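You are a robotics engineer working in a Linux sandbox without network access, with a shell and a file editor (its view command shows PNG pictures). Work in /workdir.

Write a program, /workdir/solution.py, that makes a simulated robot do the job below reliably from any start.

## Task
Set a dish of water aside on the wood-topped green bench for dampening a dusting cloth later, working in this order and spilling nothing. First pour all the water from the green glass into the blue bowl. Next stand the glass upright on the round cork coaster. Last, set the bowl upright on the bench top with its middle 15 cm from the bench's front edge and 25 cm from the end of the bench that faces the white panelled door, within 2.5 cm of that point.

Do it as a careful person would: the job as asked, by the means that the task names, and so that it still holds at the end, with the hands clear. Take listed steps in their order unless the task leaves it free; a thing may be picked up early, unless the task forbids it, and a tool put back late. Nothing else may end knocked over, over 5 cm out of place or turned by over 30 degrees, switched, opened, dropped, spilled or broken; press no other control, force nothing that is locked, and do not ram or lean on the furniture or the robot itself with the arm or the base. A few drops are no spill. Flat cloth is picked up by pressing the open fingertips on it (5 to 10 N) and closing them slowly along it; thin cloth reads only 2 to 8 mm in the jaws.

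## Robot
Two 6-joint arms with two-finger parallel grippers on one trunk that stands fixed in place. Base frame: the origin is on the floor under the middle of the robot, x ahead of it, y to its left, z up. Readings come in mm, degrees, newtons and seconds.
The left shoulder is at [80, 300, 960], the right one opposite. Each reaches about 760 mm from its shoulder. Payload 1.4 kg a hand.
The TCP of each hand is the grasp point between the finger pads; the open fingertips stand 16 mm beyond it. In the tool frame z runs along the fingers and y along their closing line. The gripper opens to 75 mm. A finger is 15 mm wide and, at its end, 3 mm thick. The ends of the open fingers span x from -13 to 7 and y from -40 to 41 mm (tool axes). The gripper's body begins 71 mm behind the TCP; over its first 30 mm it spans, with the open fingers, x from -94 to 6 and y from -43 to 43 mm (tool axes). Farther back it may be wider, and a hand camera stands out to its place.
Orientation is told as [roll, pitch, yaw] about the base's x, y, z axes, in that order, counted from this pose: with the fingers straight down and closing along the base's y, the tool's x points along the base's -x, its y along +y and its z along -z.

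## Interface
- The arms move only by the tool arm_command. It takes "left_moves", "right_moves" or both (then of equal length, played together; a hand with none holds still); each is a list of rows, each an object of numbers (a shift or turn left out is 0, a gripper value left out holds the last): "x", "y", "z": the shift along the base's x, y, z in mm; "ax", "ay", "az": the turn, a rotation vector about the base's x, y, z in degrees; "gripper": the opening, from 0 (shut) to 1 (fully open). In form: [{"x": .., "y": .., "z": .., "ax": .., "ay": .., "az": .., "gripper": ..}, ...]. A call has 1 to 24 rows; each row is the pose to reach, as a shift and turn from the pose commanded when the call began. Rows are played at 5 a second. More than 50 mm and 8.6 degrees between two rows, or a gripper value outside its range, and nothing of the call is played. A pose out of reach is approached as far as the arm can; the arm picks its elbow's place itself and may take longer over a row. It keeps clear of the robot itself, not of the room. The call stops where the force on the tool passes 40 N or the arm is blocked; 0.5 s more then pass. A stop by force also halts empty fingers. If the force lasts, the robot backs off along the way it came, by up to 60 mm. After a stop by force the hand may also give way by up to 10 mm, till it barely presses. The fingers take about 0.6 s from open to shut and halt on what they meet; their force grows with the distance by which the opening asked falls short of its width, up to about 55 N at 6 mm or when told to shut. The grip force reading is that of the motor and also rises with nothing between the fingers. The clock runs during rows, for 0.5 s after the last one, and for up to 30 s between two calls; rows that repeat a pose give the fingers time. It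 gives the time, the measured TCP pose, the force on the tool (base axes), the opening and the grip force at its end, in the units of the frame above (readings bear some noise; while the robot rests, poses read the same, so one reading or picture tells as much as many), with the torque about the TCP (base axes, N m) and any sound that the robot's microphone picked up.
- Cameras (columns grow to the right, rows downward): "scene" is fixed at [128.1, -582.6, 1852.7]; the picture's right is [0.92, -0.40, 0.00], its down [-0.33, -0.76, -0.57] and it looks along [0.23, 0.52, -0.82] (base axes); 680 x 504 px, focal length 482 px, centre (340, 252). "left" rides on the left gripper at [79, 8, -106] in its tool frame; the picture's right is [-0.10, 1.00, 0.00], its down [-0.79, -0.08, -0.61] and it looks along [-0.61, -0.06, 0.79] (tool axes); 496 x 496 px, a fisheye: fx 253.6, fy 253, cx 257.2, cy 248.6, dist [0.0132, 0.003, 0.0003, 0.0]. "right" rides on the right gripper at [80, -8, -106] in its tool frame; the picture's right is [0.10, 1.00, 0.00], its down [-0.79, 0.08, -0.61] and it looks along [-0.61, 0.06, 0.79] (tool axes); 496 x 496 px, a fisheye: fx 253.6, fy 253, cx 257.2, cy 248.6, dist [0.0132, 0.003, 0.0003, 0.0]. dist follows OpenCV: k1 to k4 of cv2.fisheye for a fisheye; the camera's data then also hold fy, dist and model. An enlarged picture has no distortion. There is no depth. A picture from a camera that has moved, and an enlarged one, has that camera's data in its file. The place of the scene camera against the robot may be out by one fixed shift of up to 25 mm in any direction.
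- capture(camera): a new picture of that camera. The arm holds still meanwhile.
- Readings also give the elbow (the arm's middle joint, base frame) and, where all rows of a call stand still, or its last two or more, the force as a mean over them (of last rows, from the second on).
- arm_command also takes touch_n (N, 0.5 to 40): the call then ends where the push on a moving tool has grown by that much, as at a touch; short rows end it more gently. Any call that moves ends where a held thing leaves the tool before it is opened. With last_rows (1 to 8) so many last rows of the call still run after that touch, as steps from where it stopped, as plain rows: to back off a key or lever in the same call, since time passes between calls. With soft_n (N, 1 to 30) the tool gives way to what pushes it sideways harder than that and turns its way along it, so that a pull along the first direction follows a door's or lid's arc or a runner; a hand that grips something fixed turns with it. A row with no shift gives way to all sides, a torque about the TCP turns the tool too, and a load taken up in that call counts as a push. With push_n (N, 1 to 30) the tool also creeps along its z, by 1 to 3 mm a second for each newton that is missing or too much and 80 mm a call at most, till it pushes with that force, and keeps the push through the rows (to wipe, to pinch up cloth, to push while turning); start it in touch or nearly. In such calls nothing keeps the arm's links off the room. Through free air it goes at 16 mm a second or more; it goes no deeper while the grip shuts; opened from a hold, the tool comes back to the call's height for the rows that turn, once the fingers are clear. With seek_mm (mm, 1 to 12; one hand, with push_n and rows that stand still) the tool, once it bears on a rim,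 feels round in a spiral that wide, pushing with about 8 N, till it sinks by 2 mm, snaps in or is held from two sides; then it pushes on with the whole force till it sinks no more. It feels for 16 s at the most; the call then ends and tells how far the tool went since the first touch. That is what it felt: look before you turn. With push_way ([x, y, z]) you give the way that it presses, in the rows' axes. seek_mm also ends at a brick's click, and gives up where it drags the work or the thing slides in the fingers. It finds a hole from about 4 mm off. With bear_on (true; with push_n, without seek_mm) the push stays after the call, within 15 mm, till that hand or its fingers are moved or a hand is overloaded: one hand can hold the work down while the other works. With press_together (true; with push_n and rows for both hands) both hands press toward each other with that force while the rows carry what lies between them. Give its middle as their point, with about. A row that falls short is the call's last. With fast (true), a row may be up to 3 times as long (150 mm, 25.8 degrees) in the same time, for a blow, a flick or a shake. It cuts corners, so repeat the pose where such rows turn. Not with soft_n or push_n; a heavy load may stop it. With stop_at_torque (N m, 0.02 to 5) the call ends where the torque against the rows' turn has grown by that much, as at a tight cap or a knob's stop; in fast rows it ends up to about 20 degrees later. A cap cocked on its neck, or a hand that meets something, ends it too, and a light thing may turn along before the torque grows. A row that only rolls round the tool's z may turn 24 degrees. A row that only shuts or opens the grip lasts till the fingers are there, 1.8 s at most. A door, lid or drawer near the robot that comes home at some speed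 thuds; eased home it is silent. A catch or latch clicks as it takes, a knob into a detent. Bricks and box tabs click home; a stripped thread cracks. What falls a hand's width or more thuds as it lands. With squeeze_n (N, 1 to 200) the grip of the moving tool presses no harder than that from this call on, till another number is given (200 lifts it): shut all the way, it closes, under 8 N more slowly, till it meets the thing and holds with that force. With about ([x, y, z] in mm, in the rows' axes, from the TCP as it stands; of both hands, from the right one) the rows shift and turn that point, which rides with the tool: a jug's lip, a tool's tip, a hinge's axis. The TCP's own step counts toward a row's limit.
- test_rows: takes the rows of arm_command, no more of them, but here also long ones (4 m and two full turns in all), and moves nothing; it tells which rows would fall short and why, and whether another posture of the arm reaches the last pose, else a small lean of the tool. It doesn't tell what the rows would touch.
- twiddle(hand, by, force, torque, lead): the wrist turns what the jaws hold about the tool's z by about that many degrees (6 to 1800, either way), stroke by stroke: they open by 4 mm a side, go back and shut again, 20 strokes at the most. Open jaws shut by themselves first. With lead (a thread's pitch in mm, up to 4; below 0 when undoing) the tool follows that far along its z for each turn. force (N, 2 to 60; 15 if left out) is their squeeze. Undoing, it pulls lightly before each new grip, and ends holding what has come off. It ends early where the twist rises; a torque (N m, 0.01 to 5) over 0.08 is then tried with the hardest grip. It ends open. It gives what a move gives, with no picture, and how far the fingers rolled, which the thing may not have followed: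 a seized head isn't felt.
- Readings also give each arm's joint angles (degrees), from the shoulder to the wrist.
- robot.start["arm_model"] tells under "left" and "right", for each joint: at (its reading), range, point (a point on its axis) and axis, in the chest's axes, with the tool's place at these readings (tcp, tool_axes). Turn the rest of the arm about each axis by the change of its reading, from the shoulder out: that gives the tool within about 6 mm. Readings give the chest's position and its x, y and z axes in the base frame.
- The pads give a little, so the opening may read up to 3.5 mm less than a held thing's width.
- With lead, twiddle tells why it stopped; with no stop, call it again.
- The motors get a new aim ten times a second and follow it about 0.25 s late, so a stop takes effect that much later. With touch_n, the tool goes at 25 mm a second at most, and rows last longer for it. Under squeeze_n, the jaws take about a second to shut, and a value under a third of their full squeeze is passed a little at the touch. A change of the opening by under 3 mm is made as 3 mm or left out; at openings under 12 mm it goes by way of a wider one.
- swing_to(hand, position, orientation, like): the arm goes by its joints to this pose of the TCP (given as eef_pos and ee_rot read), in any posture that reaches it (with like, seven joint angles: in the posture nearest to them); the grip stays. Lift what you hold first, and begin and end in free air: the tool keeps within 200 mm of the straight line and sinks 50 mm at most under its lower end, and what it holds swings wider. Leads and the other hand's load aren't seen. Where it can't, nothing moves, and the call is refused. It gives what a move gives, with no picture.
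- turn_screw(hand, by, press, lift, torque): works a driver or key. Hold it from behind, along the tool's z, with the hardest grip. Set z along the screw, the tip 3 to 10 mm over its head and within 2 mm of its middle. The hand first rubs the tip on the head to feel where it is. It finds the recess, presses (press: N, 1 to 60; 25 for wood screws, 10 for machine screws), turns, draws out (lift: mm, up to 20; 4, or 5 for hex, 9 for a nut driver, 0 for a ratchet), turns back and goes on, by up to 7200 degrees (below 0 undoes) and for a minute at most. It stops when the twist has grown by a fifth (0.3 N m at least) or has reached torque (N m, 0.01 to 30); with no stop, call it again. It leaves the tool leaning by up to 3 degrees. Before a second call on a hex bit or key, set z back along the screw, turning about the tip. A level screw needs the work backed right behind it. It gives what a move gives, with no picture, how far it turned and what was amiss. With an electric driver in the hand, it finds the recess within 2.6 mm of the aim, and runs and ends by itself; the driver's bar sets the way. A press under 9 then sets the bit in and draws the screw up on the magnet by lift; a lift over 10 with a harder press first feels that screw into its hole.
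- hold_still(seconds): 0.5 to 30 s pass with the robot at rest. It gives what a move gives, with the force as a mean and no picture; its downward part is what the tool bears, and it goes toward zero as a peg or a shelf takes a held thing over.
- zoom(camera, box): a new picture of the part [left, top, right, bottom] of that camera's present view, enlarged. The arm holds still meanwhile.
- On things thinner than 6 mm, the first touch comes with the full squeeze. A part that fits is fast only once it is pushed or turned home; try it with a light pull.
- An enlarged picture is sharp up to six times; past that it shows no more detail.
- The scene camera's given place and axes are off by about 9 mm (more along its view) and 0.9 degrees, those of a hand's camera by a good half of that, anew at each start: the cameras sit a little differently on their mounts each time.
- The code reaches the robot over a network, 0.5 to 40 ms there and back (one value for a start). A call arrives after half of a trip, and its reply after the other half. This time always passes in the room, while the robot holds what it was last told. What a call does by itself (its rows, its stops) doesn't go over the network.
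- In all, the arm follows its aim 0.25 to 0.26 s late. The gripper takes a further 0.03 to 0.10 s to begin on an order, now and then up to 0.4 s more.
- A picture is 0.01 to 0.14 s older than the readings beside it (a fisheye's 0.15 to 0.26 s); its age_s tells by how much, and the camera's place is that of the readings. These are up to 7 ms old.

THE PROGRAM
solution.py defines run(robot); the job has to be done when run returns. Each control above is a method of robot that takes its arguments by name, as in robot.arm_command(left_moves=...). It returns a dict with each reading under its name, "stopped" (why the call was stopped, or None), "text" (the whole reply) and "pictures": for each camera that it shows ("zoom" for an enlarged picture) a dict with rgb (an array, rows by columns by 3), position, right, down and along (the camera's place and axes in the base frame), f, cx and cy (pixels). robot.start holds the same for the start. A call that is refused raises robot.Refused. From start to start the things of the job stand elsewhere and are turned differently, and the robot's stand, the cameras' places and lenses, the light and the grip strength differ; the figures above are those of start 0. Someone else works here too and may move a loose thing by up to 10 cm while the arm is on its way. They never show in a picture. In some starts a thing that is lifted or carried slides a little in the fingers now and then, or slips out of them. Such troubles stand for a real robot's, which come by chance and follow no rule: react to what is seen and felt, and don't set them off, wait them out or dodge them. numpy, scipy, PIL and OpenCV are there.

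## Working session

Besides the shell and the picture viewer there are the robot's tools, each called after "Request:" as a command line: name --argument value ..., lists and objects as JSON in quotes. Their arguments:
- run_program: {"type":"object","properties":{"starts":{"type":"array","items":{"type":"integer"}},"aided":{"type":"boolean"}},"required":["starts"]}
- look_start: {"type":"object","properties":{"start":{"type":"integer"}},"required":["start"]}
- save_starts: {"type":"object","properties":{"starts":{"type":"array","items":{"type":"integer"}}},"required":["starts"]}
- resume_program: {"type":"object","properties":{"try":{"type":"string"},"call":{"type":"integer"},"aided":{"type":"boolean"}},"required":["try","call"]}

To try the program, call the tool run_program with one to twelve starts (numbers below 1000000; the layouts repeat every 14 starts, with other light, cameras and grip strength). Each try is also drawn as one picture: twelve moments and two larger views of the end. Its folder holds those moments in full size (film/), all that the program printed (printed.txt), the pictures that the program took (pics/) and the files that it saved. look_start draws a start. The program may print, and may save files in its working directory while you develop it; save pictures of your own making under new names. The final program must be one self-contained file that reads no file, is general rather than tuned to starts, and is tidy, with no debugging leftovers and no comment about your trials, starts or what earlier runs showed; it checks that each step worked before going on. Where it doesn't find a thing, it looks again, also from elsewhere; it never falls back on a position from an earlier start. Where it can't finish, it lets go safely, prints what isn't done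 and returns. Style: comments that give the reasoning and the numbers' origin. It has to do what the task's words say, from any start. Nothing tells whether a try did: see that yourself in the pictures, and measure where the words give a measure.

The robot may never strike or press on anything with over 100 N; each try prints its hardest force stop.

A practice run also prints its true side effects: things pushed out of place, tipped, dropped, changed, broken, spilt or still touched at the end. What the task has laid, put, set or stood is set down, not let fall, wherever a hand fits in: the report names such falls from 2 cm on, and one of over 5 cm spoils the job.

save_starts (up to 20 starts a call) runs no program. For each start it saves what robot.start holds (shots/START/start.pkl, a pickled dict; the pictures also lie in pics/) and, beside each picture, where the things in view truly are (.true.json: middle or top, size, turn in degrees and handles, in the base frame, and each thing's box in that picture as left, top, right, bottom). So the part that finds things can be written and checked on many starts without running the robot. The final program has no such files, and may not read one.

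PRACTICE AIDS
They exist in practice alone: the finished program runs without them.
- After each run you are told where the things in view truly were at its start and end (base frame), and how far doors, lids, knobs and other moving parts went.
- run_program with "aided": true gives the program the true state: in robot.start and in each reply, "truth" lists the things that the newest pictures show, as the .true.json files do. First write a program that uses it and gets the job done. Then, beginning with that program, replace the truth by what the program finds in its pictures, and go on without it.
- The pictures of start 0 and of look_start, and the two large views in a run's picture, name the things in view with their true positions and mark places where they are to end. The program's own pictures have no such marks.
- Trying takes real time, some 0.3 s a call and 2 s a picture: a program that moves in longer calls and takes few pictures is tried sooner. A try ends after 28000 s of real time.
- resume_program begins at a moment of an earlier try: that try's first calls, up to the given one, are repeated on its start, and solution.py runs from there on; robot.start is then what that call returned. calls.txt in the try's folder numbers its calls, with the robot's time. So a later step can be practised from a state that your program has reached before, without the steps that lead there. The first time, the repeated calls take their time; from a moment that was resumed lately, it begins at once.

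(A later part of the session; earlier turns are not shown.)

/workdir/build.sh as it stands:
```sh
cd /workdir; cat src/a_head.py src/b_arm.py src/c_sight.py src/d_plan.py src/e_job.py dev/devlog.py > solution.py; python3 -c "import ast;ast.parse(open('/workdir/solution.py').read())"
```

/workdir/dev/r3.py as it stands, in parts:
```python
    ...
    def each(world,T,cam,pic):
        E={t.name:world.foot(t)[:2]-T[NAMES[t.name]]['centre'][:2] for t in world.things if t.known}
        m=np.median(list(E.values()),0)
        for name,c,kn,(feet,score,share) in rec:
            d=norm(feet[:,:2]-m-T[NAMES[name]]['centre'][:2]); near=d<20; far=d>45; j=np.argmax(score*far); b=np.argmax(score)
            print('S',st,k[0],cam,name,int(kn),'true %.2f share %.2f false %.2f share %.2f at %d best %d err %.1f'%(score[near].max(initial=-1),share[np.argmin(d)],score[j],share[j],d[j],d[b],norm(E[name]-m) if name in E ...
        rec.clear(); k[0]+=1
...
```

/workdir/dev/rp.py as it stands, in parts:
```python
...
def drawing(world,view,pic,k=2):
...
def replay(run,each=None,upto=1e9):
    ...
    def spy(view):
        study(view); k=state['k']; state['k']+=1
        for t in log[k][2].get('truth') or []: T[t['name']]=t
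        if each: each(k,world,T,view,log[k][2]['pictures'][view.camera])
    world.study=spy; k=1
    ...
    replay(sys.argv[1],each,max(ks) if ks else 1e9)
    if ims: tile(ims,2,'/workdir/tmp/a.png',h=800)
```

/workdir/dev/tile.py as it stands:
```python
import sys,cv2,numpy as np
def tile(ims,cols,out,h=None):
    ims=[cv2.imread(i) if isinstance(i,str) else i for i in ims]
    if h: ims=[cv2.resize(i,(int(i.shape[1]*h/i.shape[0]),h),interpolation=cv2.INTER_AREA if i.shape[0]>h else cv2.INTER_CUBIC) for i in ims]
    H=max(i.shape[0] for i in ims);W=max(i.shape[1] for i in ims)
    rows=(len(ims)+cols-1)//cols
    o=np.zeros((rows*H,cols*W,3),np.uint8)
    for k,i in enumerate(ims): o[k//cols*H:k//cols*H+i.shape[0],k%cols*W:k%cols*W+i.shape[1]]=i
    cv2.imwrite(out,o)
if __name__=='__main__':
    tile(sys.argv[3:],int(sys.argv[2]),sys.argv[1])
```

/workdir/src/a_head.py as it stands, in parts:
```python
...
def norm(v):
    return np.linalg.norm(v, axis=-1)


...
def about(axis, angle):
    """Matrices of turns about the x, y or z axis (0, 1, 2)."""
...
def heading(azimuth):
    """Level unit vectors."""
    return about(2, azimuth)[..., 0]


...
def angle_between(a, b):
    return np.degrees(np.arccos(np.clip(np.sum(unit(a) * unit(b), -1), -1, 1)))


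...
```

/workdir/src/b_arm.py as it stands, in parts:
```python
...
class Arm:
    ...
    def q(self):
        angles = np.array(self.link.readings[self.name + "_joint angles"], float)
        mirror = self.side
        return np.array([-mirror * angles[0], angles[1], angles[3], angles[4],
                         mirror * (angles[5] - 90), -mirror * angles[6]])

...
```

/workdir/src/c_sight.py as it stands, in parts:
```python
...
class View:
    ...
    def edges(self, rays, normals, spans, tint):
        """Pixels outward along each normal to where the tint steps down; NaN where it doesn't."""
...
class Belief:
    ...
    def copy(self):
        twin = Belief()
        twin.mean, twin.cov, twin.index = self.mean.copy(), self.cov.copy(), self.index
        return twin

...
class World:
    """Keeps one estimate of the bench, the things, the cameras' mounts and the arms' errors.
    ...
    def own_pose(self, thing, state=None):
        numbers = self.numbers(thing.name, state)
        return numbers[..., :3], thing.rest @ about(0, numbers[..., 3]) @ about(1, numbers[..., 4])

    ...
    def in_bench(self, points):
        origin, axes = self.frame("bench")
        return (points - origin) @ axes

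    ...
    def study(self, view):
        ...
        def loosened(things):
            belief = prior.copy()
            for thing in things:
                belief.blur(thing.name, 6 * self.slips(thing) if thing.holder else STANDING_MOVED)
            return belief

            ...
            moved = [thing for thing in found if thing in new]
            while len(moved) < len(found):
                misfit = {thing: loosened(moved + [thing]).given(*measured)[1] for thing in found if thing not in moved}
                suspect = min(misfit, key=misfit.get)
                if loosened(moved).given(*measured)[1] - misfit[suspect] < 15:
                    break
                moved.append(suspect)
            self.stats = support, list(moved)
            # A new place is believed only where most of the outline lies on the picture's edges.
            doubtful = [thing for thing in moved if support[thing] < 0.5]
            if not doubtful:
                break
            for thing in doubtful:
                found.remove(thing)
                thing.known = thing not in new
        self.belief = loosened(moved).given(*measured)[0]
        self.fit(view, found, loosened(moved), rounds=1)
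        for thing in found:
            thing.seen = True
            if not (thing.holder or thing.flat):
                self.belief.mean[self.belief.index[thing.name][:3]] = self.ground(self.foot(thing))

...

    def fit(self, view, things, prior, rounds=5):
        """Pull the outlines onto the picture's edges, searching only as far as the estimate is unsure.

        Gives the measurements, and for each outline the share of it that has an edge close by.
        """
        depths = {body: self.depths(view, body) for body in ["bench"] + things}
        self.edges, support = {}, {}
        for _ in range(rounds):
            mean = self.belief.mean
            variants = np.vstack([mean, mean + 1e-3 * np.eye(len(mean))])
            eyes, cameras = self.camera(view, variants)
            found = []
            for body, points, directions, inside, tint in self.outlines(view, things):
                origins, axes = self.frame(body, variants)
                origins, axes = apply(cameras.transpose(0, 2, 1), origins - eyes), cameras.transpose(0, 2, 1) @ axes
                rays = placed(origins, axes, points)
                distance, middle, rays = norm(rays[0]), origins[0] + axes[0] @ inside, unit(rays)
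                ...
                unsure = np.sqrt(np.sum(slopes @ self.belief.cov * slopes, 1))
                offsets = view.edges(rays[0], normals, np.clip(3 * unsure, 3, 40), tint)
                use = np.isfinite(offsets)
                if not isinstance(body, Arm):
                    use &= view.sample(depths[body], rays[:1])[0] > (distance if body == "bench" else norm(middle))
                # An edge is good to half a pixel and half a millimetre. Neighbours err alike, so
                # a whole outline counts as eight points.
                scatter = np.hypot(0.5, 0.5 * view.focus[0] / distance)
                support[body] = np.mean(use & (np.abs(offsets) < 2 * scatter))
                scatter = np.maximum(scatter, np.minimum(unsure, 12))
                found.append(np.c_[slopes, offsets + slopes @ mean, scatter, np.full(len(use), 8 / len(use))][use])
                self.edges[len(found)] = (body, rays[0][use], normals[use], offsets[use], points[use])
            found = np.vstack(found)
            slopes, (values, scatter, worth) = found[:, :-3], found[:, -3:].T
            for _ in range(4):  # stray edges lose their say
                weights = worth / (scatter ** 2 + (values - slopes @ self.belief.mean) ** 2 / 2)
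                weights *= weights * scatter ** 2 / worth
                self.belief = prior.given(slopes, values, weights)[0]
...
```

```bash
cd /workdir; python3 - <<'E'
p='src/c_sight.py'; s=open(p).read()
s=s.replace('''            # A new place is believed only where most of the outline lies on the picture's edges.
            doubtful = [thing for thing in moved if support[thing] < 0.5]''','''            # A new place is believed only where half the outline lies on the picture's edges; of a
            # held thing, the hand hides much.
            doubtful = [thing for thing in moved if support[thing] < (0.3 if thing.holder else 0.5)]''')
s=s.replace("np.abs(offsets) < 2 * scatter","np.abs(offsets) < 2.5 * scatter")
open(p,'w').write(s)
E
cat > dev/mv.py <<'E'
"""perturb the belief before each look and see whether the look finds the thing again"""
from rp import *
rng=np.random.default_rng(int(os.environ.get('SEED',0)))
look=World.look; out={}
def trial(w,*cams):
    robot=w.link.robot; queue=list(robot.queue); study=w.study
    saved=w.belief.copy(),dict(w.last_q),[t.known for t in w.things]
    k=Z['k']+1
    def restore():
        w.belief=saved[0].copy(); w.last_q=dict(saved[1]); robot.queue=list(queue)
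        for t,kn in zip(w.things,saved[2]): t.known=kn
    w.study=lambda view: World.study(w,view)
    if k>14:
        look(w,*cams); ref={t:(w.own_pose(t)[0].copy(),w.own_pose(t)[1][:,2].copy()) for t in w.things}
        for t in w.things:
            restore(); i=w.belief.index[t.name]
            if t.holder:
                foot,rest=w.own_pose(t); a=rng.choice([-1,1])*rng.uniform(5,20); d=rng.uniform(-12,12)
                S=about(1,a); tilt=(S@rest)[:,2]@t.rest
                w.belief.mean[i]=np.r_[S@(foot+d*rest[:,2]),-math.degrees(math.atan2(tilt[1],tilt[2])),math.degrees(math.asin(tilt[0]))]
            else:
                if t.flat and norm(w.foot(t)-w.foot(w.glass))<30 and not w.glass.holder: continue
                for _ in range(30):
                    d=heading(rng.uniform(0,360))*rng.uniform(20,100); p=w.foot(t)+d
                    if w.in_bench(p)[0]>30 and all(norm((p-w.foot(o))[:2])>t.radius+o.radius for o in w.things if o is not t): break
                else: continue
                w.belief.mean[i[:3]]+=d
            before=w.own_pose(t)[0].copy()
            look(w,*cams); e=norm(w.own_pose(t)[0]-ref[t][0]); others=max(norm(w.own_pose(o)[0]-ref[o][0]) for o in w.things if o is not t)
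            c='.' if e<(4 if t.holder else 8) else 'm' if t.missed and not t.seen else '-' if norm(w.own_pose(t)[0]-before)<9 else 'X'
            if t.holder and c!='.': c='h'
            if c in 'Xh' or others>7: print(run,k,cams,t.name,c,'err %.0f was %.0f others %.0f'%(e,norm(before-ref[t][0]),others),t.seen)
            out.setdefault(t.name,{})[k]=c if not t.holder or c!='.' else ','
        restore()
    w.study=study; look(w,*cams)
World.look=trial
for run in sys.argv[1:]:
    out={}; Z={'k':0}
    def each(k,*a): Z['k']=k
    replay(run,each,int(os.environ.get('UPTO',165)))
    ks=sorted({k for v in out.values() for k in v}); print(run,ks)
    for n,v in out.items(): print('%8s'%n,''.join(v.get(k,' ') for k in ks))
E
cd dev; time (OMP_NUM_THREADS=1 python3 mv.py 009_start8 008_start0 > ../tmp/a.txt &  OMP_NUM_THREADS=1 python3 mv.py 009_start3 009_start4 > ../tmp/b.txt; wait); cat ../tmp/a.txt ../tmp/b.txt
```

```text
009_start8 38 ('left', 'scene') glass h err 30 was 31 others 0 True
009_start8 65 ('scene', 'left') glass h err 4 was 17 others 0 True
009_start8 71 ('scene', 'left') glass h err 6 was 12 others 0 True
009_start8 74 ('scene', 'left') glass h err 13 was 16 others 0 True
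009_start8 80 ('scene', 'left') glass h err 8 was 17 others 0 True
009_start8 [16, 19, 22, 25, 28, 31, 34, 38, 42, 45, 48, 51, 54, 57, 62, 65, 68, 71, 74, 77, 80, 83, 92, 96, 99, 102, 105, 108, 111, 114, 118, 121, 124, 127, 130, 136, 140, 143, 147, 150, 154, 160, 163]
   glass .......h,,,,,,,h,hh,h........--...--...--..
    bowl .....--..--m-.-.---..-..................m..
     can .....--..............-.......--...--...--..
 coaster .....--..............                      
008_start0 38 ('scene', 'left') glass h err 6 was 14 others 0 True
008_start0 41 ('scene', 'left') glass h err 25 was 26 others 0 True
008_start0 44 ('scene', 'left') glass h err 16 was 18 others 0 True
008_start0 48 ('scene', 'left') glass h err 12 was 15 others 0 True
008_start0 53 ('scene', 'left') glass h err 14 was 17 others 0 True
008_start0 57 ('scene', 'left') glass h err 11 was 15 others 0 True
008_start0 60 ('scene', 'left') glass h err 6 was 13 others 0 True
008_start0 69 ('scene', 'left') glass h err 5 was 6 others 0 True
008_start0 72 ('scene', 'left') glass h err 14 was 16 others 0 True
008_start0 106 ('right', 'scene') bowl h err 10 was 16 others 0 True
008_start0 [16, 19, 22, 25, 29, 33, 38, 41, 44, 48, 53, 57, 60, 63, 66, 69, 72, 75, 83, 86, 89, 92, 95, 98, 103, 106, 111, 114, 117, 124]
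   glass .....,hhhhhhh,,hh......--...-.
    bowl ...--....-.......-.......h,,..
     can ---------.------.-.....--...-.
 coaster ...----.-..----..             
009_start3 60 ('scene', 'left') glass h err 7 was 32 others 0 True
009_start3 65 ('scene', 'left') glass h err 5 was 29 others 0 True
009_start3 75 ('scene', 'left') glass h err 6 was 12 others 0 True
009_start3 130 ('scene', 'right') bowl h err 9 was 10 others 0 True
009_start3 [16, 19, 22, 25, 28, 33, 41, 45, 48, 51, 54, 57, 60, 65, 69, 72, 75, 78, 81, 84, 92, 95, 98, 101, 104, 107, 110, 113, 116, 123, 126, 130, 133, 136, 139, 142, 145, 148, 151, 154, 157]
   glass ......,,,,,,hh,,h,,.........--..........-
    bowl ....--....m-.m------..........,h,,,,,,,,.
     can ...................-........--..........-
 coaster ....--.............                      
009_start4 42 ('left', 'scene') glass h err 11 was 18 others 0 True
009_start4 51 ('scene', 'left') glass h err 7 was 15 others 0 True
009_start4 57 ('scene', 'left') glass . err 0 was 34 others 14 True
009_start4 57 ('scene', 'left') bowl X err 15 was 66 others 0 True
009_start4 57 ('scene', 'left') coaster . err 0 was 32 others 12 True
009_start4 62 ('scene', 'left') glass h err 5 was 13 others 0 True
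009_start4 67 ('scene', 'left') glass h err 18 was 22 others 0 True
009_start4 81 ('scene', 'left') glass h err 21 was 22 others 0 True
009_start4 85 ('scene', 'left') glass h err 21 was 27 others 0 True
009_start4 135 ('right', 'scene') bowl h err 18 was 19 others 0 True
009_start4 [16, 19, 22, 25, 28, 31, 34, 39, 42, 47, 51, 54, 57, 62, 67, 71, 75, 78, 81, 85, 88, 94, 106, 111, 114, 117, 120, 123, 128, 135, 139, 142, 145, 148, 156]
   glass ........h,h,,hh,,,hh,......--....-.
    bowl ......--....X........--......h,,,..
     can ......--.............-.....--....-.
 coaster ......--.............              
real	5m31.151s
user	9m55.304s
sys	0m13.553s
```

```bash
cd /workdir/dev; cat > hs.py <<'E'
"""held-thing slip test: hs.py RUN k [k..]"""
from rp import *
rng=np.random.default_rng(0)
look=World.look; ims=[]
search=World.search
def s2(w,view,thing,prior):
    r=search(w,view,thing,prior)
    if thing.holder and view.camera==thing.holder.name:
        feet,score,share=w.debug; Z['s']='best %.2f share %.2f mid %.2f start %.0f'%(score.max(),share[np.argmax(score)],score[len(score)//2],norm(w.own_pose(thing)[0]-Z.get('ref',0)))
    return r
World.search=s2
def trial(w,*cams):
    robot=w.link.robot; queue=list(robot.queue); study=w.study
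    saved=w.belief.copy(),dict(w.last_q),[t.known for t in w.things]
    k=Z['k']+1
    def restore():
        w.belief=saved[0].copy(); w.last_q=dict(saved[1]); robot.queue=list(queue)
    def st(view):
        World.study(w,view)
        if view.camera!='scene': Z['im']=drawing(w,view,[q for q in queue if view.camera in q['pictures']][0]['pictures'][view.camera]); Z['st']=w.stats
    w.study=st
    for t in w.things:
        if t.holder and (k in KS or not KS):
            look(w,*cams); ref=Z['ref']=w.own_pose(t)[0].copy(); rax=w.own_pose(t)[1][:,2]; line_=''
            if KS: print(k,'ref',Z['s'],Z['st'][0].get(t)); ims.append(Z['im'])
            for a,d in ((10,0),(-10,0),(0,10),(18,-8),(-18,5)):
                restore(); i=w.belief.index[t.name]; foot,rest=w.own_pose(t)
                S=about(1,a); tilt=(S@rest)[:,2]@t.rest
                w.belief.mean[i]=np.r_[S@(foot+d*rest[:,2]),-math.degrees(math.atan2(tilt[1],tilt[2])),math.degrees(math.asin(tilt[0]))]
                look(w,*cams); e=norm(w.own_pose(t)[0]-ref); line_+=' %4.1f/%4.1f'%(e,angle_between(rax,w.own_pose(t)[1][:,2]))
                if KS: print(a,d,'err %.1f'%e,Z['s'],Z['st'][0].get(t),t in Z['st'][1]); ims.append(Z['im'])
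            print(run,k,t.name,line_)
    restore(); w.study=study; look(w,*cams)
World.look=trial
run=sys.argv[1]; KS=[int(a) for a in sys.argv[2:]]; Z={'k':0}
def each(k,*a): Z['k']=k
replay(run,each,max(KS) if KS else 160)
if ims: tile(ims[:6],3,'/workdir/tmp/a.png',h=660)
E
OMP_NUM_THREADS=1 python3 hs.py 008_start0 41
```

```text
(no output)
```

View /workdir/tmp/a.png

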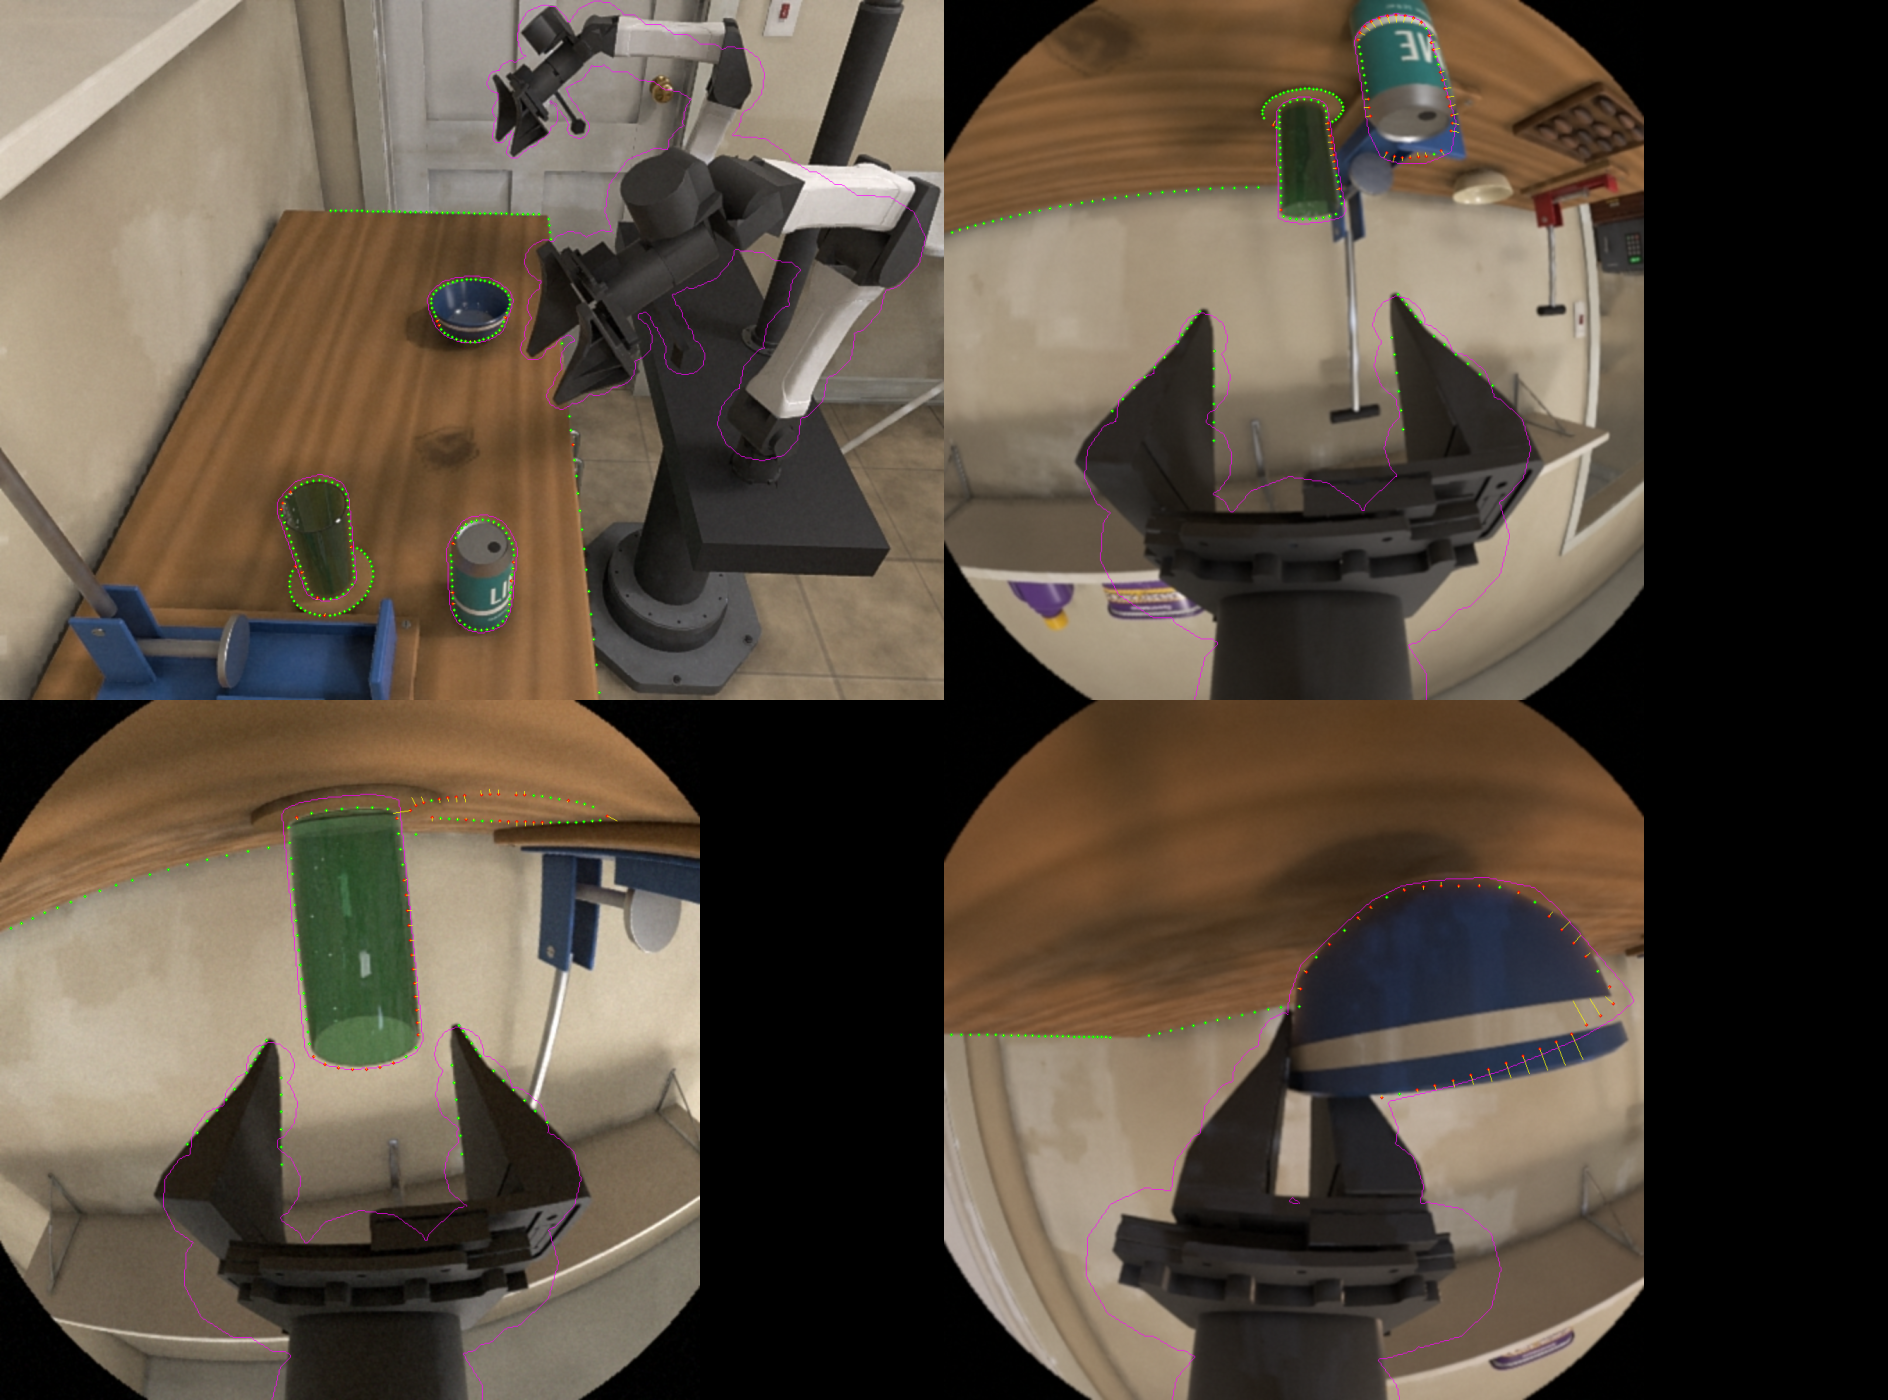

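```bash
cd /workdir/dev; sed -i 's/max(KS) if KS else 160/max(KS)+5 if KS else 160/' hs.py; OMP_NUM_THREADS=1 python3 hs.py 008_start0 41
```

```text
41 ref best 1.00 share 0.67 mid 0.71 start 83 0.5208333333333334
10 0 err 11.4 best 1.00 share 0.62 mid 0.80 start 10 0.5 False
-10 0 err 6.9 best 1.00 share 0.67 mid 0.74 start 12 0.4166666666666667 False
0 10 err 8.7 best 1.00 share 0.67 mid 0.54 start 10 0.5 False
18 -8 err 26.5 best 1.00 share 0.62 mid 0.75 start 35 0.4166666666666667 False
-18 5 err 22.8 best 1.00 share 0.67 mid 0.74 start 8 0.4166666666666667 False
008_start0 41 glass  11.4/ 8.8  6.9/ 5.2  8.7/ 0.4 26.5/18.2 22.8/16.9
```

View /workdir/tmp/a.png

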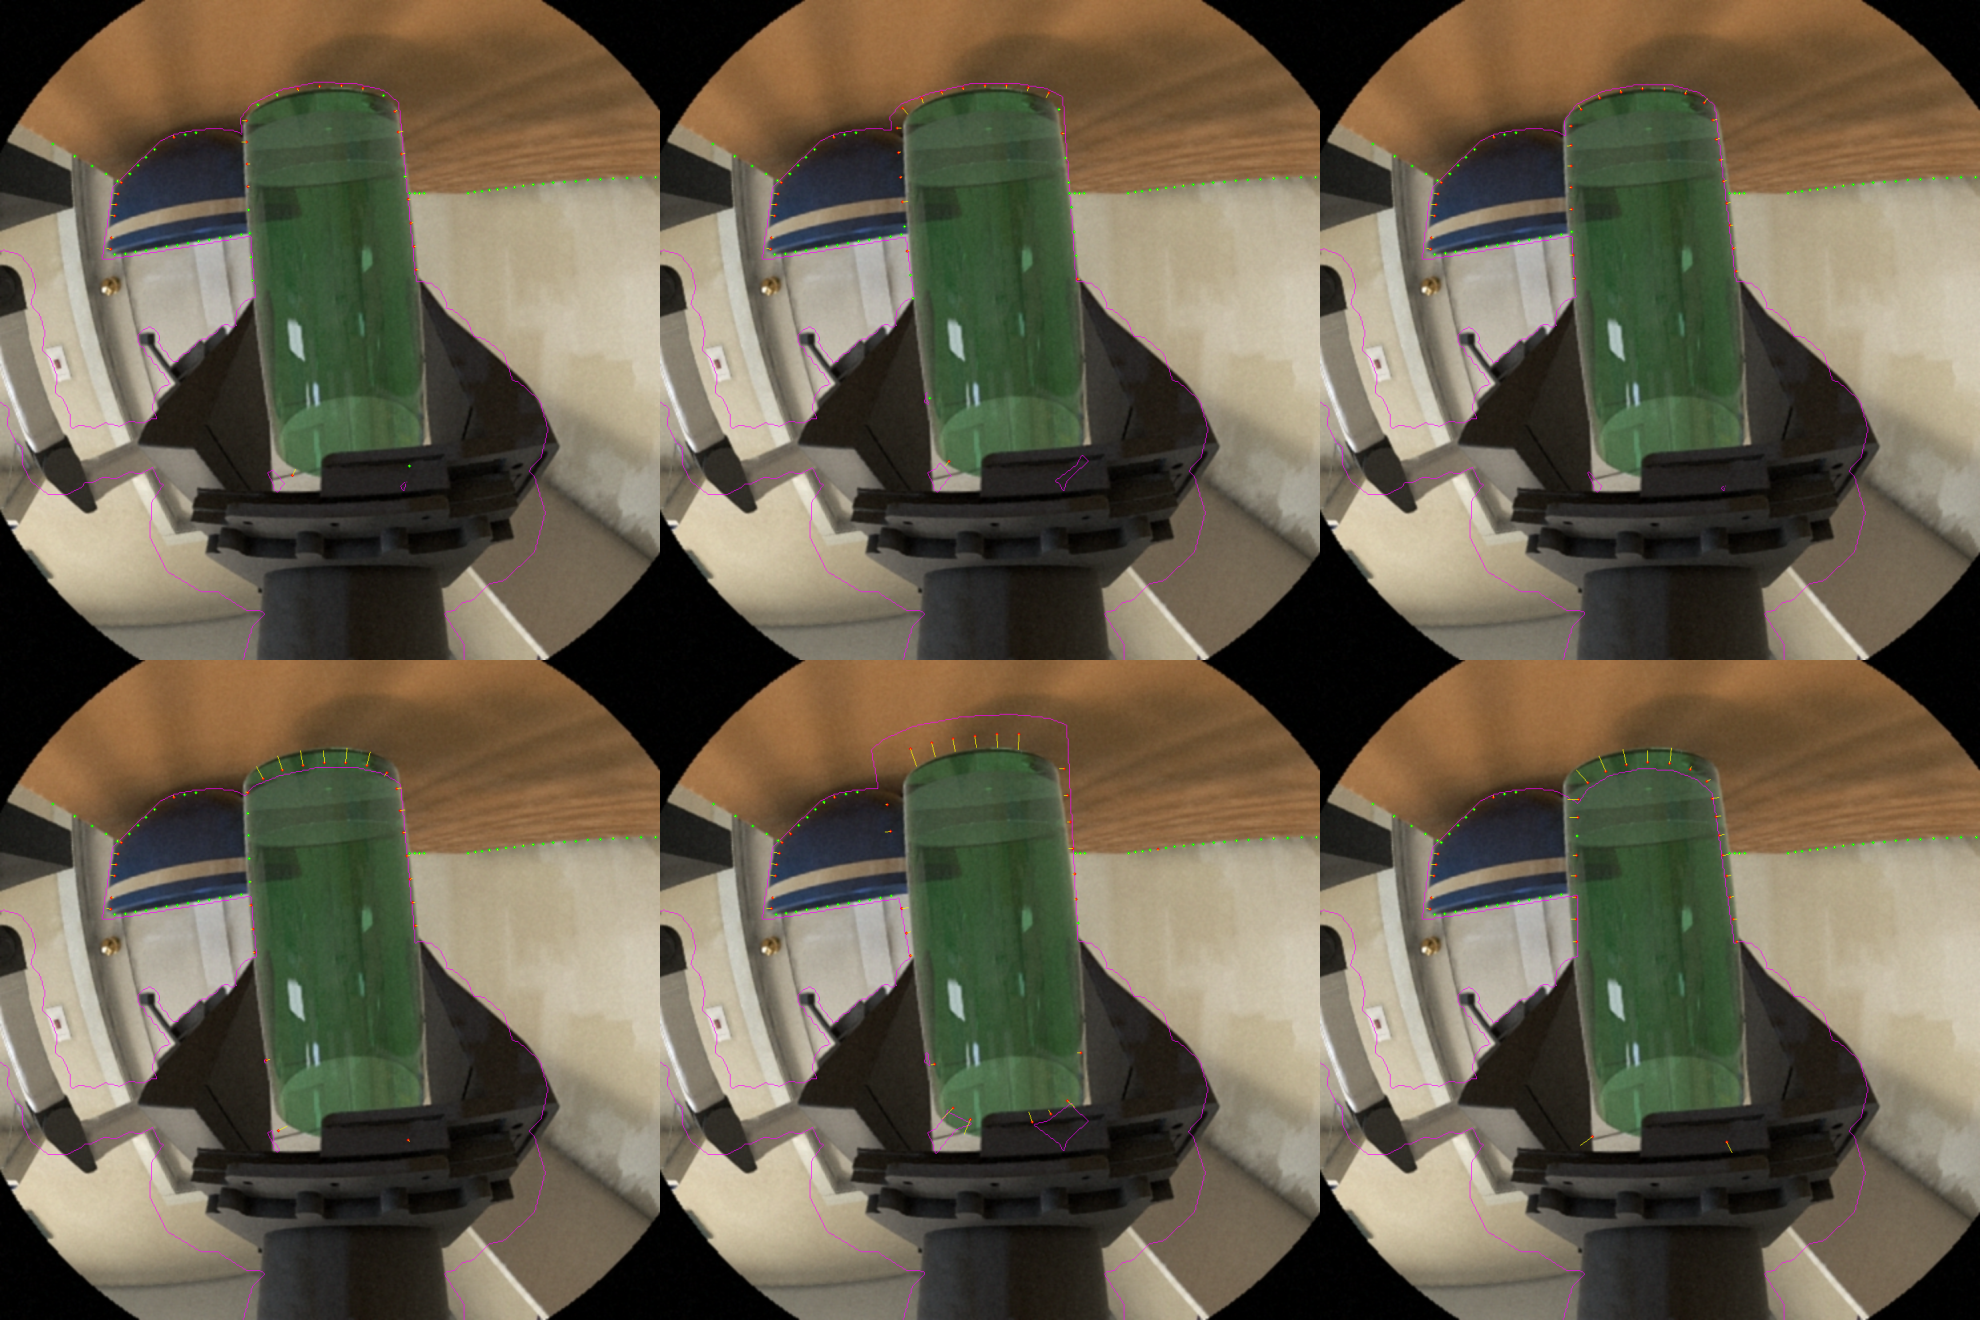

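```bash
cd /workdir; python3 - <<'E'
p='src/c_sight.py'; s=open(p).read()
s=s.replace("def fit(self, view, things, prior, rounds=5):","def fit(self, view, things, prior, slacks=(12, 8, 4, 2, 0)):")
s=s.replace("        for _ in range(rounds):\n","        for slack in slacks:  # pixels by which an edge may lie off without being taken for a stray one\n")
s=s.replace("np.minimum(unsure, 12))","np.minimum(unsure, slack))")
s=s.replace("loosened(moved), rounds=1)","loosened(moved), slacks=[0])")
open(p,'w').write(s)
E
cd dev; time (for r in 008_start0 009_start8; do OMP_NUM_THREADS=1 python3 hs.py $r; done > ../tmp/a.txt &  for r in 009_start3 009_start4; do OMP_NUM_THREADS=1 python3 hs.py $r; done > ../tmp/b.txt; wait); cat ../tmp/a.txt ../tmp/b.txt
```

```text
008_start0 33 glass   7.0/ 4.7  9.2/ 7.7  1.5/ 0.6  2.2/ 1.6  1.3/ 0.8
008_start0 38 glass  10.1/ 7.8  5.2/ 3.5  5.2/ 2.5  1.0/ 0.5  3.4/ 0.3
008_start0 41 glass   0.6/ 0.7  5.8/ 4.3  7.0/ 4.9  9.3/ 6.4  1.2/ 1.8
008_start0 44 glass   9.1/ 6.7 11.5/ 8.6  2.1/ 2.1  2.8/ 2.4  0.8/ 1.0
008_start0 48 glass   8.3/ 6.5  6.9/ 5.4  2.5/ 2.4  0.2/ 0.7  1.0/ 0.9
008_start0 53 glass  11.1/ 8.6  8.1/ 5.4  1.1/ 0.6 10.6/ 7.6  1.1/ 0.9
008_start0 57 glass   8.6/ 7.1  5.0/ 3.7  1.5/ 1.2  8.5/ 8.1  1.0/ 1.7
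008_start0 60 glass   5.2/ 3.8  5.5/ 4.1  4.9/ 2.9  0.6/ 0.0  3.6/ 0.6
008_start0 63 glass   1.6/ 0.7  4.4/ 3.3  1.8/ 0.8  1.3/ 0.7  2.0/ 1.0
008_start0 66 glass   6.7/ 5.1  4.3/ 3.3  8.7/ 0.1  0.1/ 0.3  0.2/ 0.2
008_start0 69 glass   0.4/ 0.3  5.1/ 4.3  4.1/ 0.8  1.2/ 0.7  1.1/ 2.1
008_start0 72 glass   9.4/ 7.8  9.1/ 7.2  0.6/ 0.9  0.9/ 1.4  1.5/ 2.6
008_start0 106 bowl   1.4/ 1.3 12.0/10.4  2.2/ 2.0  1.9/ 2.4  3.1/ 1.2
008_start0 111 bowl  19.2/19.1 16.5/16.6 18.2/18.1 18.4/18.2 18.1/17.4
008_start0 114 bowl  12.7/12.0 12.8/11.9 13.2/12.9  1.5/ 0.6 21.1/19.4
009_start8 38 glass   5.9/ 3.6  6.7/ 3.9  2.0/ 0.2  2.3/ 0.6  2.4/ 1.4
009_start8 42 glass   1.1/ 0.7  3.3/ 1.9  1.0/ 0.3  8.8/ 5.2  5.7/ 3.5
009_start8 45 glass   3.0/ 1.9  2.9/ 1.7  5.6/ 2.8  0.3/ 0.0  5.2/ 3.2
009_start8 48 glass   0.7/ 0.3  4.2/ 2.4  0.7/ 0.3  5.0/ 0.6  6.4/ 3.8
009_start8 51 glass   9.5/ 5.5  6.3/ 3.7  7.6/ 1.2  7.1/ 4.3  5.2/ 3.1
009_start8 54 glass   6.1/ 3.4  0.9/ 0.3  1.0/ 0.2  2.2/ 1.1  1.7/ 1.5
009_start8 57 glass   5.8/ 4.5  3.9/ 2.2  5.5/ 4.3  5.8/ 4.5  3.9/ 3.2
009_start8 62 glass   7.7/ 4.4  9.4/ 5.6  2.5/ 2.0  3.9/ 3.0  1.9/ 1.4
009_start8 65 glass   4.8/ 3.0  5.5/ 3.1  3.8/ 0.6  4.4/ 1.1  6.2/ 3.3
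009_start8 68 glass   4.0/ 2.2  4.5/ 2.5  3.4/ 0.1  5.6/ 0.7  4.9/ 3.4
009_start8 71 glass   2.2/ 1.3  2.6/ 1.7  4.8/ 3.1  5.3/ 0.6  9.3/ 6.3
009_start8 74 glass   5.0/ 2.5  1.9/ 1.2  2.2/ 1.6  4.3/ 0.4  1.7/ 1.2
009_start8 77 glass  11.4/ 6.8  0.5/ 0.4  2.6/ 1.9  4.7/ 0.9  0.5/ 0.6
009_start8 80 glass   0.7/ 0.6  1.9/ 1.2  2.5/ 2.2  5.1/ 0.6  0.8/ 0.8
009_start3 41 glass   2.2/ 1.2  1.0/ 0.6  0.5/ 0.3  2.1/ 1.2  0.8/ 0.4
009_start3 45 glass   0.9/ 0.2  1.6/ 1.0  0.9/ 0.1  9.1/ 5.0  1.3/ 0.9
009_start3 48 glass   2.0/ 1.3  0.8/ 0.3  0.8/ 0.3  0.8/ 0.2  0.9/ 0.3
009_start3 51 glass   3.2/ 2.1  2.8/ 1.9  0.4/ 0.6  0.4/ 0.5  0.5/ 0.9
009_start3 54 glass   9.2/ 5.3  3.3/ 1.9  0.8/ 0.6  4.0/ 2.3  1.3/ 2.1
009_start3 57 glass   5.8/ 3.5 11.0/ 6.4  0.1/ 0.3  2.8/ 1.6  6.2/ 3.6
009_start3 60 glass  15.9/ 9.6  5.6/ 3.4  5.6/ 3.5  6.0/ 3.7  5.5/ 3.4
009_start3 65 glass   3.9/ 2.6  0.8/ 0.7  4.3/ 2.9  5.1/ 3.3  1.8/ 1.8
009_start3 69 glass   4.2/ 2.7  3.3/ 2.4  0.5/ 0.3  0.5/ 0.4  2.0/ 1.6
009_start3 72 glass   0.9/ 0.2  3.1/ 2.0  5.5/ 3.5  0.9/ 0.2  3.8/ 0.1
009_start3 75 glass   2.2/ 1.7  0.3/ 0.5  3.5/ 2.5  0.4/ 0.5  2.2/ 1.4
009_start3 78 glass   1.3/ 1.1  1.3/ 0.9  3.7/ 2.9  5.2/ 3.7  0.3/ 0.7
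009_start3 81 glass   1.8/ 1.6  0.4/ 0.6  0.3/ 0.4  3.8/ 3.2  0.3/ 0.6
009_start3 126 bowl   1.3/ 2.4  2.4/ 0.8  0.9/ 0.3  3.3/ 1.2  0.8/ 0.5
009_start3 130 bowl   6.1/ 7.2  1.0/ 0.4  2.3/ 3.9  0.1/ 0.0  0.1/ 0.1
009_start3 133 bowl   1.5/ 0.6  4.2/ 6.0  2.2/ 0.9  2.4/ 1.0  2.7/ 1.1
009_start3 136 bowl   2.0/ 0.8  4.5/ 5.8  4.5/ 5.8  4.8/ 6.2  4.4/ 5.6
009_start3 139 bowl   5.7/ 5.6  4.3/ 5.0  0.6/ 0.3  4.8/ 3.0  0.9/ 0.4
009_start3 142 bowl   5.0/ 4.9  0.8/ 0.6  0.7/ 0.5  0.7/ 0.6  1.4/ 0.6
009_start3 145 bowl   4.5/ 4.6  0.5/ 0.2  0.4/ 0.2  4.0/ 2.1  0.3/ 0.3
009_start3 148 bowl   4.0/ 4.3  0.6/ 0.2  2.8/ 3.9  3.3/ 2.5  0.5/ 0.3
009_start3 151 bowl   3.7/ 3.9  2.4/ 3.3  0.7/ 0.0  2.9/ 2.2  0.9/ 0.5
009_start3 154 bowl   4.5/ 4.7  3.1/ 4.3  1.5/ 0.3  3.5/ 2.2  3.1/ 4.0
009_start4 42 glass   4.7/ 2.5  1.4/ 0.8  0.8/ 0.4  1.9/ 1.0 25.1/ 2.1
009_start4 47 glass   8.5/ 4.7 12.2/ 6.7  0.5/ 0.2  0.8/ 0.4  0.1/ 0.1
009_start4 51 glass   8.7/ 4.8  6.7/ 3.7  0.1/ 0.1  0.2/ 0.0  0.6/ 0.4
009_start4 54 glass   5.8/ 3.3 12.3/ 6.8  0.5/ 0.4  0.7/ 0.4  2.3/ 1.3
009_start4 57 glass   0.7/ 0.4  7.1/ 4.0  0.9/ 0.5  0.7/ 0.5  1.4/ 0.8
009_start4 62 glass   8.5/ 4.7  8.6/ 4.8  2.9/ 1.7  1.1/ 0.7  1.7/ 1.0
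009_start4 67 glass   8.6/ 4.9 10.0/ 5.5  0.4/ 0.2  0.7/ 0.4  0.3/ 0.2
009_start4 71 glass   9.3/ 5.2  9.0/ 4.9  0.1/ 0.0  0.5/ 0.3  0.7/ 0.3
009_start4 75 glass   9.1/ 5.0 11.5/ 6.3  0.3/ 0.2  0.7/ 0.4  0.2/ 0.1
009_start4 78 glass   9.3/ 5.1 10.4/ 5.7  0.2/ 0.1  0.7/ 0.4  0.9/ 0.6
009_start4 81 glass  10.1/ 5.6 10.7/ 5.9  0.3/ 0.2  0.7/ 0.4  1.0/ 0.6
009_start4 85 glass   2.4/ 1.5 11.3/ 6.1  2.6/ 1.3  4.0/ 1.1  4.0/ 2.1
009_start4 88 glass   2.0/ 2.9  2.3/ 3.1  2.1/ 3.0  2.8/ 1.5  3.4/ 2.0
009_start4 135 bowl   2.5/ 2.4 11.4/10.2  1.9/ 1.7  2.3/ 1.6 18.1/17.9
009_start4 139 bowl   1.0/ 1.0 10.2/ 8.8  0.7/ 0.8 15.5/14.9 15.1/14.9
009_start4 142 bowl   2.3/ 1.8 17.1/15.7 16.1/15.3 16.0/15.2 16.1/15.3
009_start4 145 bowl  11.3/12.6  8.5/10.0  1.2/ 0.5  7.9/ 3.1  0.4/ 0.3
real	7m0.767s
user	10m45.439s
sys	0m12.306s
```

```bash
cd /workdir; ls; ls src dev runs; wc -l src/*.py; cat build.sh; cat src/a_head.py
```

```text
build.sh
dev
pics
runs
shots
solution.py
src
start0
tmp
dev:
an1.py
an2.py
an3.py
base.py
c1.py
cal1.py
cal2.py
ce.py
chk.py
cl.py
devlog.py
dz.py
e1.py
e2.py
e3.py
e4.py
fing.py
gather.py
hs.py
kin.py
logger.py
m2.py
mock.py
mv.py
r2.py
r3.py
replay.py
rp.py
t1.py
t2.py
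t3.py
t4.py
t5.py
t6.py
t7.py
t8.py
tile.py
tr.py
v.py

runs:
002_start4
003_start0
004_start0
005_start0
006_start1
006_start10
006_start12
006_start13
006_start2
006_start3
006_start4
006_start5
006_start6
006_start7
006_start8
006_start9
007_start0
008_start0
009_start1
009_start3
009_start4
009_start8
010_start1
011_start1
012_start1
013_start1
014_start1
015_start1
016_start1
017_start1
018_start1
019_start4

src:
a_head.py
b_arm.py
c_sight.py
d_plan.py
e_job.py
  106 src/a_head.py
  261 src/b_arm.py
  526 src/c_sight.py
  244 src/d_plan.py
  341 src/e_job.py
 1478 total
cd /workdir; cat src/a_head.py src/b_arm.py src/c_sight.py src/d_plan.py src/e_job.py dev/devlog.py > solution.py; python3 -c "import ast;ast.parse(open('/workdir/solution.py').read())"
"""Pour the green glass into the blue bowl, stand the glass on the coaster, set the bowl aside.

The left hand takes the glass from the side and the right hand takes the bowl by its rim.
Things are found by fitting their known outlines to the pictures of all three cameras at
once, and are looked for afresh before every step, since someone may have moved them.
Units: mm, degrees, newtons, in the base frame unless "tool frame" is said.
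"""
import math

import cv2
import numpy as np
from scipy.sparse.csgraph import dijkstra
from scipy.spatial.distance import cdist
from scipy.spatial.transform import Rotation

UP = np.array([0.0, 0.0, 1.0])


class GiveUp(Exception):
    """A step cannot be done safely."""


class Interrupted(Exception):
    """A move went wrong: the hand met something, fell short, or is losing what it holds."""


class Changed(Exception):
    """Something is no longer where the plan took it to be."""


# ---------------------------------------------------------------- geometry

def norm(v):
    return np.linalg.norm(v, axis=-1)


def unit(v):
    v = np.asarray(v, float)
    return v / norm(v)[..., None]


def turn(vector):
    """Matrices of rotation vectors."""
    vector = np.radians(np.asarray(vector, float))
    return Rotation.from_rotvec(vector.reshape(-1, 3)).as_matrix().reshape(vector.shape + (3,))


def turn_of(matrix):
    return np.degrees(Rotation.from_matrix(matrix).as_rotvec())


def about(axis, angle):
    """Matrices of turns about the x, y or z axis (0, 1, 2)."""
    angle = np.radians(angle)
    i, j = (axis + 1) % 3, (axis + 2) % 3
    matrix = np.zeros(np.shape(angle) + (3, 3))
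    matrix[..., axis, axis] = 1
    matrix[..., i, i] = matrix[..., j, j] = np.cos(angle)
    matrix[..., j, i] = np.sin(angle)
    matrix[..., i, j] = -matrix[..., j, i]
    return matrix


def apply(matrix, vector):
    return (matrix @ np.asarray(vector, float)[..., None])[..., 0]


def placed(origin, axes, points):
    """A body's points in the frame in which its origin and axes are given."""
    return origin[..., None, :] + points @ np.swapaxes(axes, -1, -2)


def heading(azimuth):
    """Level unit vectors."""
    return about(2, azimuth)[..., 0]


def azimuth_of(vector):
    return np.degrees(np.arctan2(vector[..., 1], vector[..., 0]))


def angle_between(a, b):
    return np.degrees(np.arccos(np.clip(np.sum(unit(a) * unit(b), -1), -1, 1)))


def circle(count):
    return heading(np.arange(count) * 360 / count)


def grid(*values):
    """All combinations, one a row."""
    return np.stack(np.meshgrid(*values, indexing="ij"), -1).reshape(-1, len(values)).astype(float)


def ramp(value, zero, one):
    return np.clip((value - zero) / (one - zero), 0, 1)


FINGERS_DOWN = np.diag([-1.0, 1.0, -1.0])  # the tool's axes at roll = pitch = yaw = 0


def tool_axes(yaw, dip):
    """Fingers toward the azimuth yaw, dip degrees below level, closing level, camera underneath."""
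    return about(2, yaw) @ about(1, np.asarray(dip) - 90) @ FINGERS_DOWN
```

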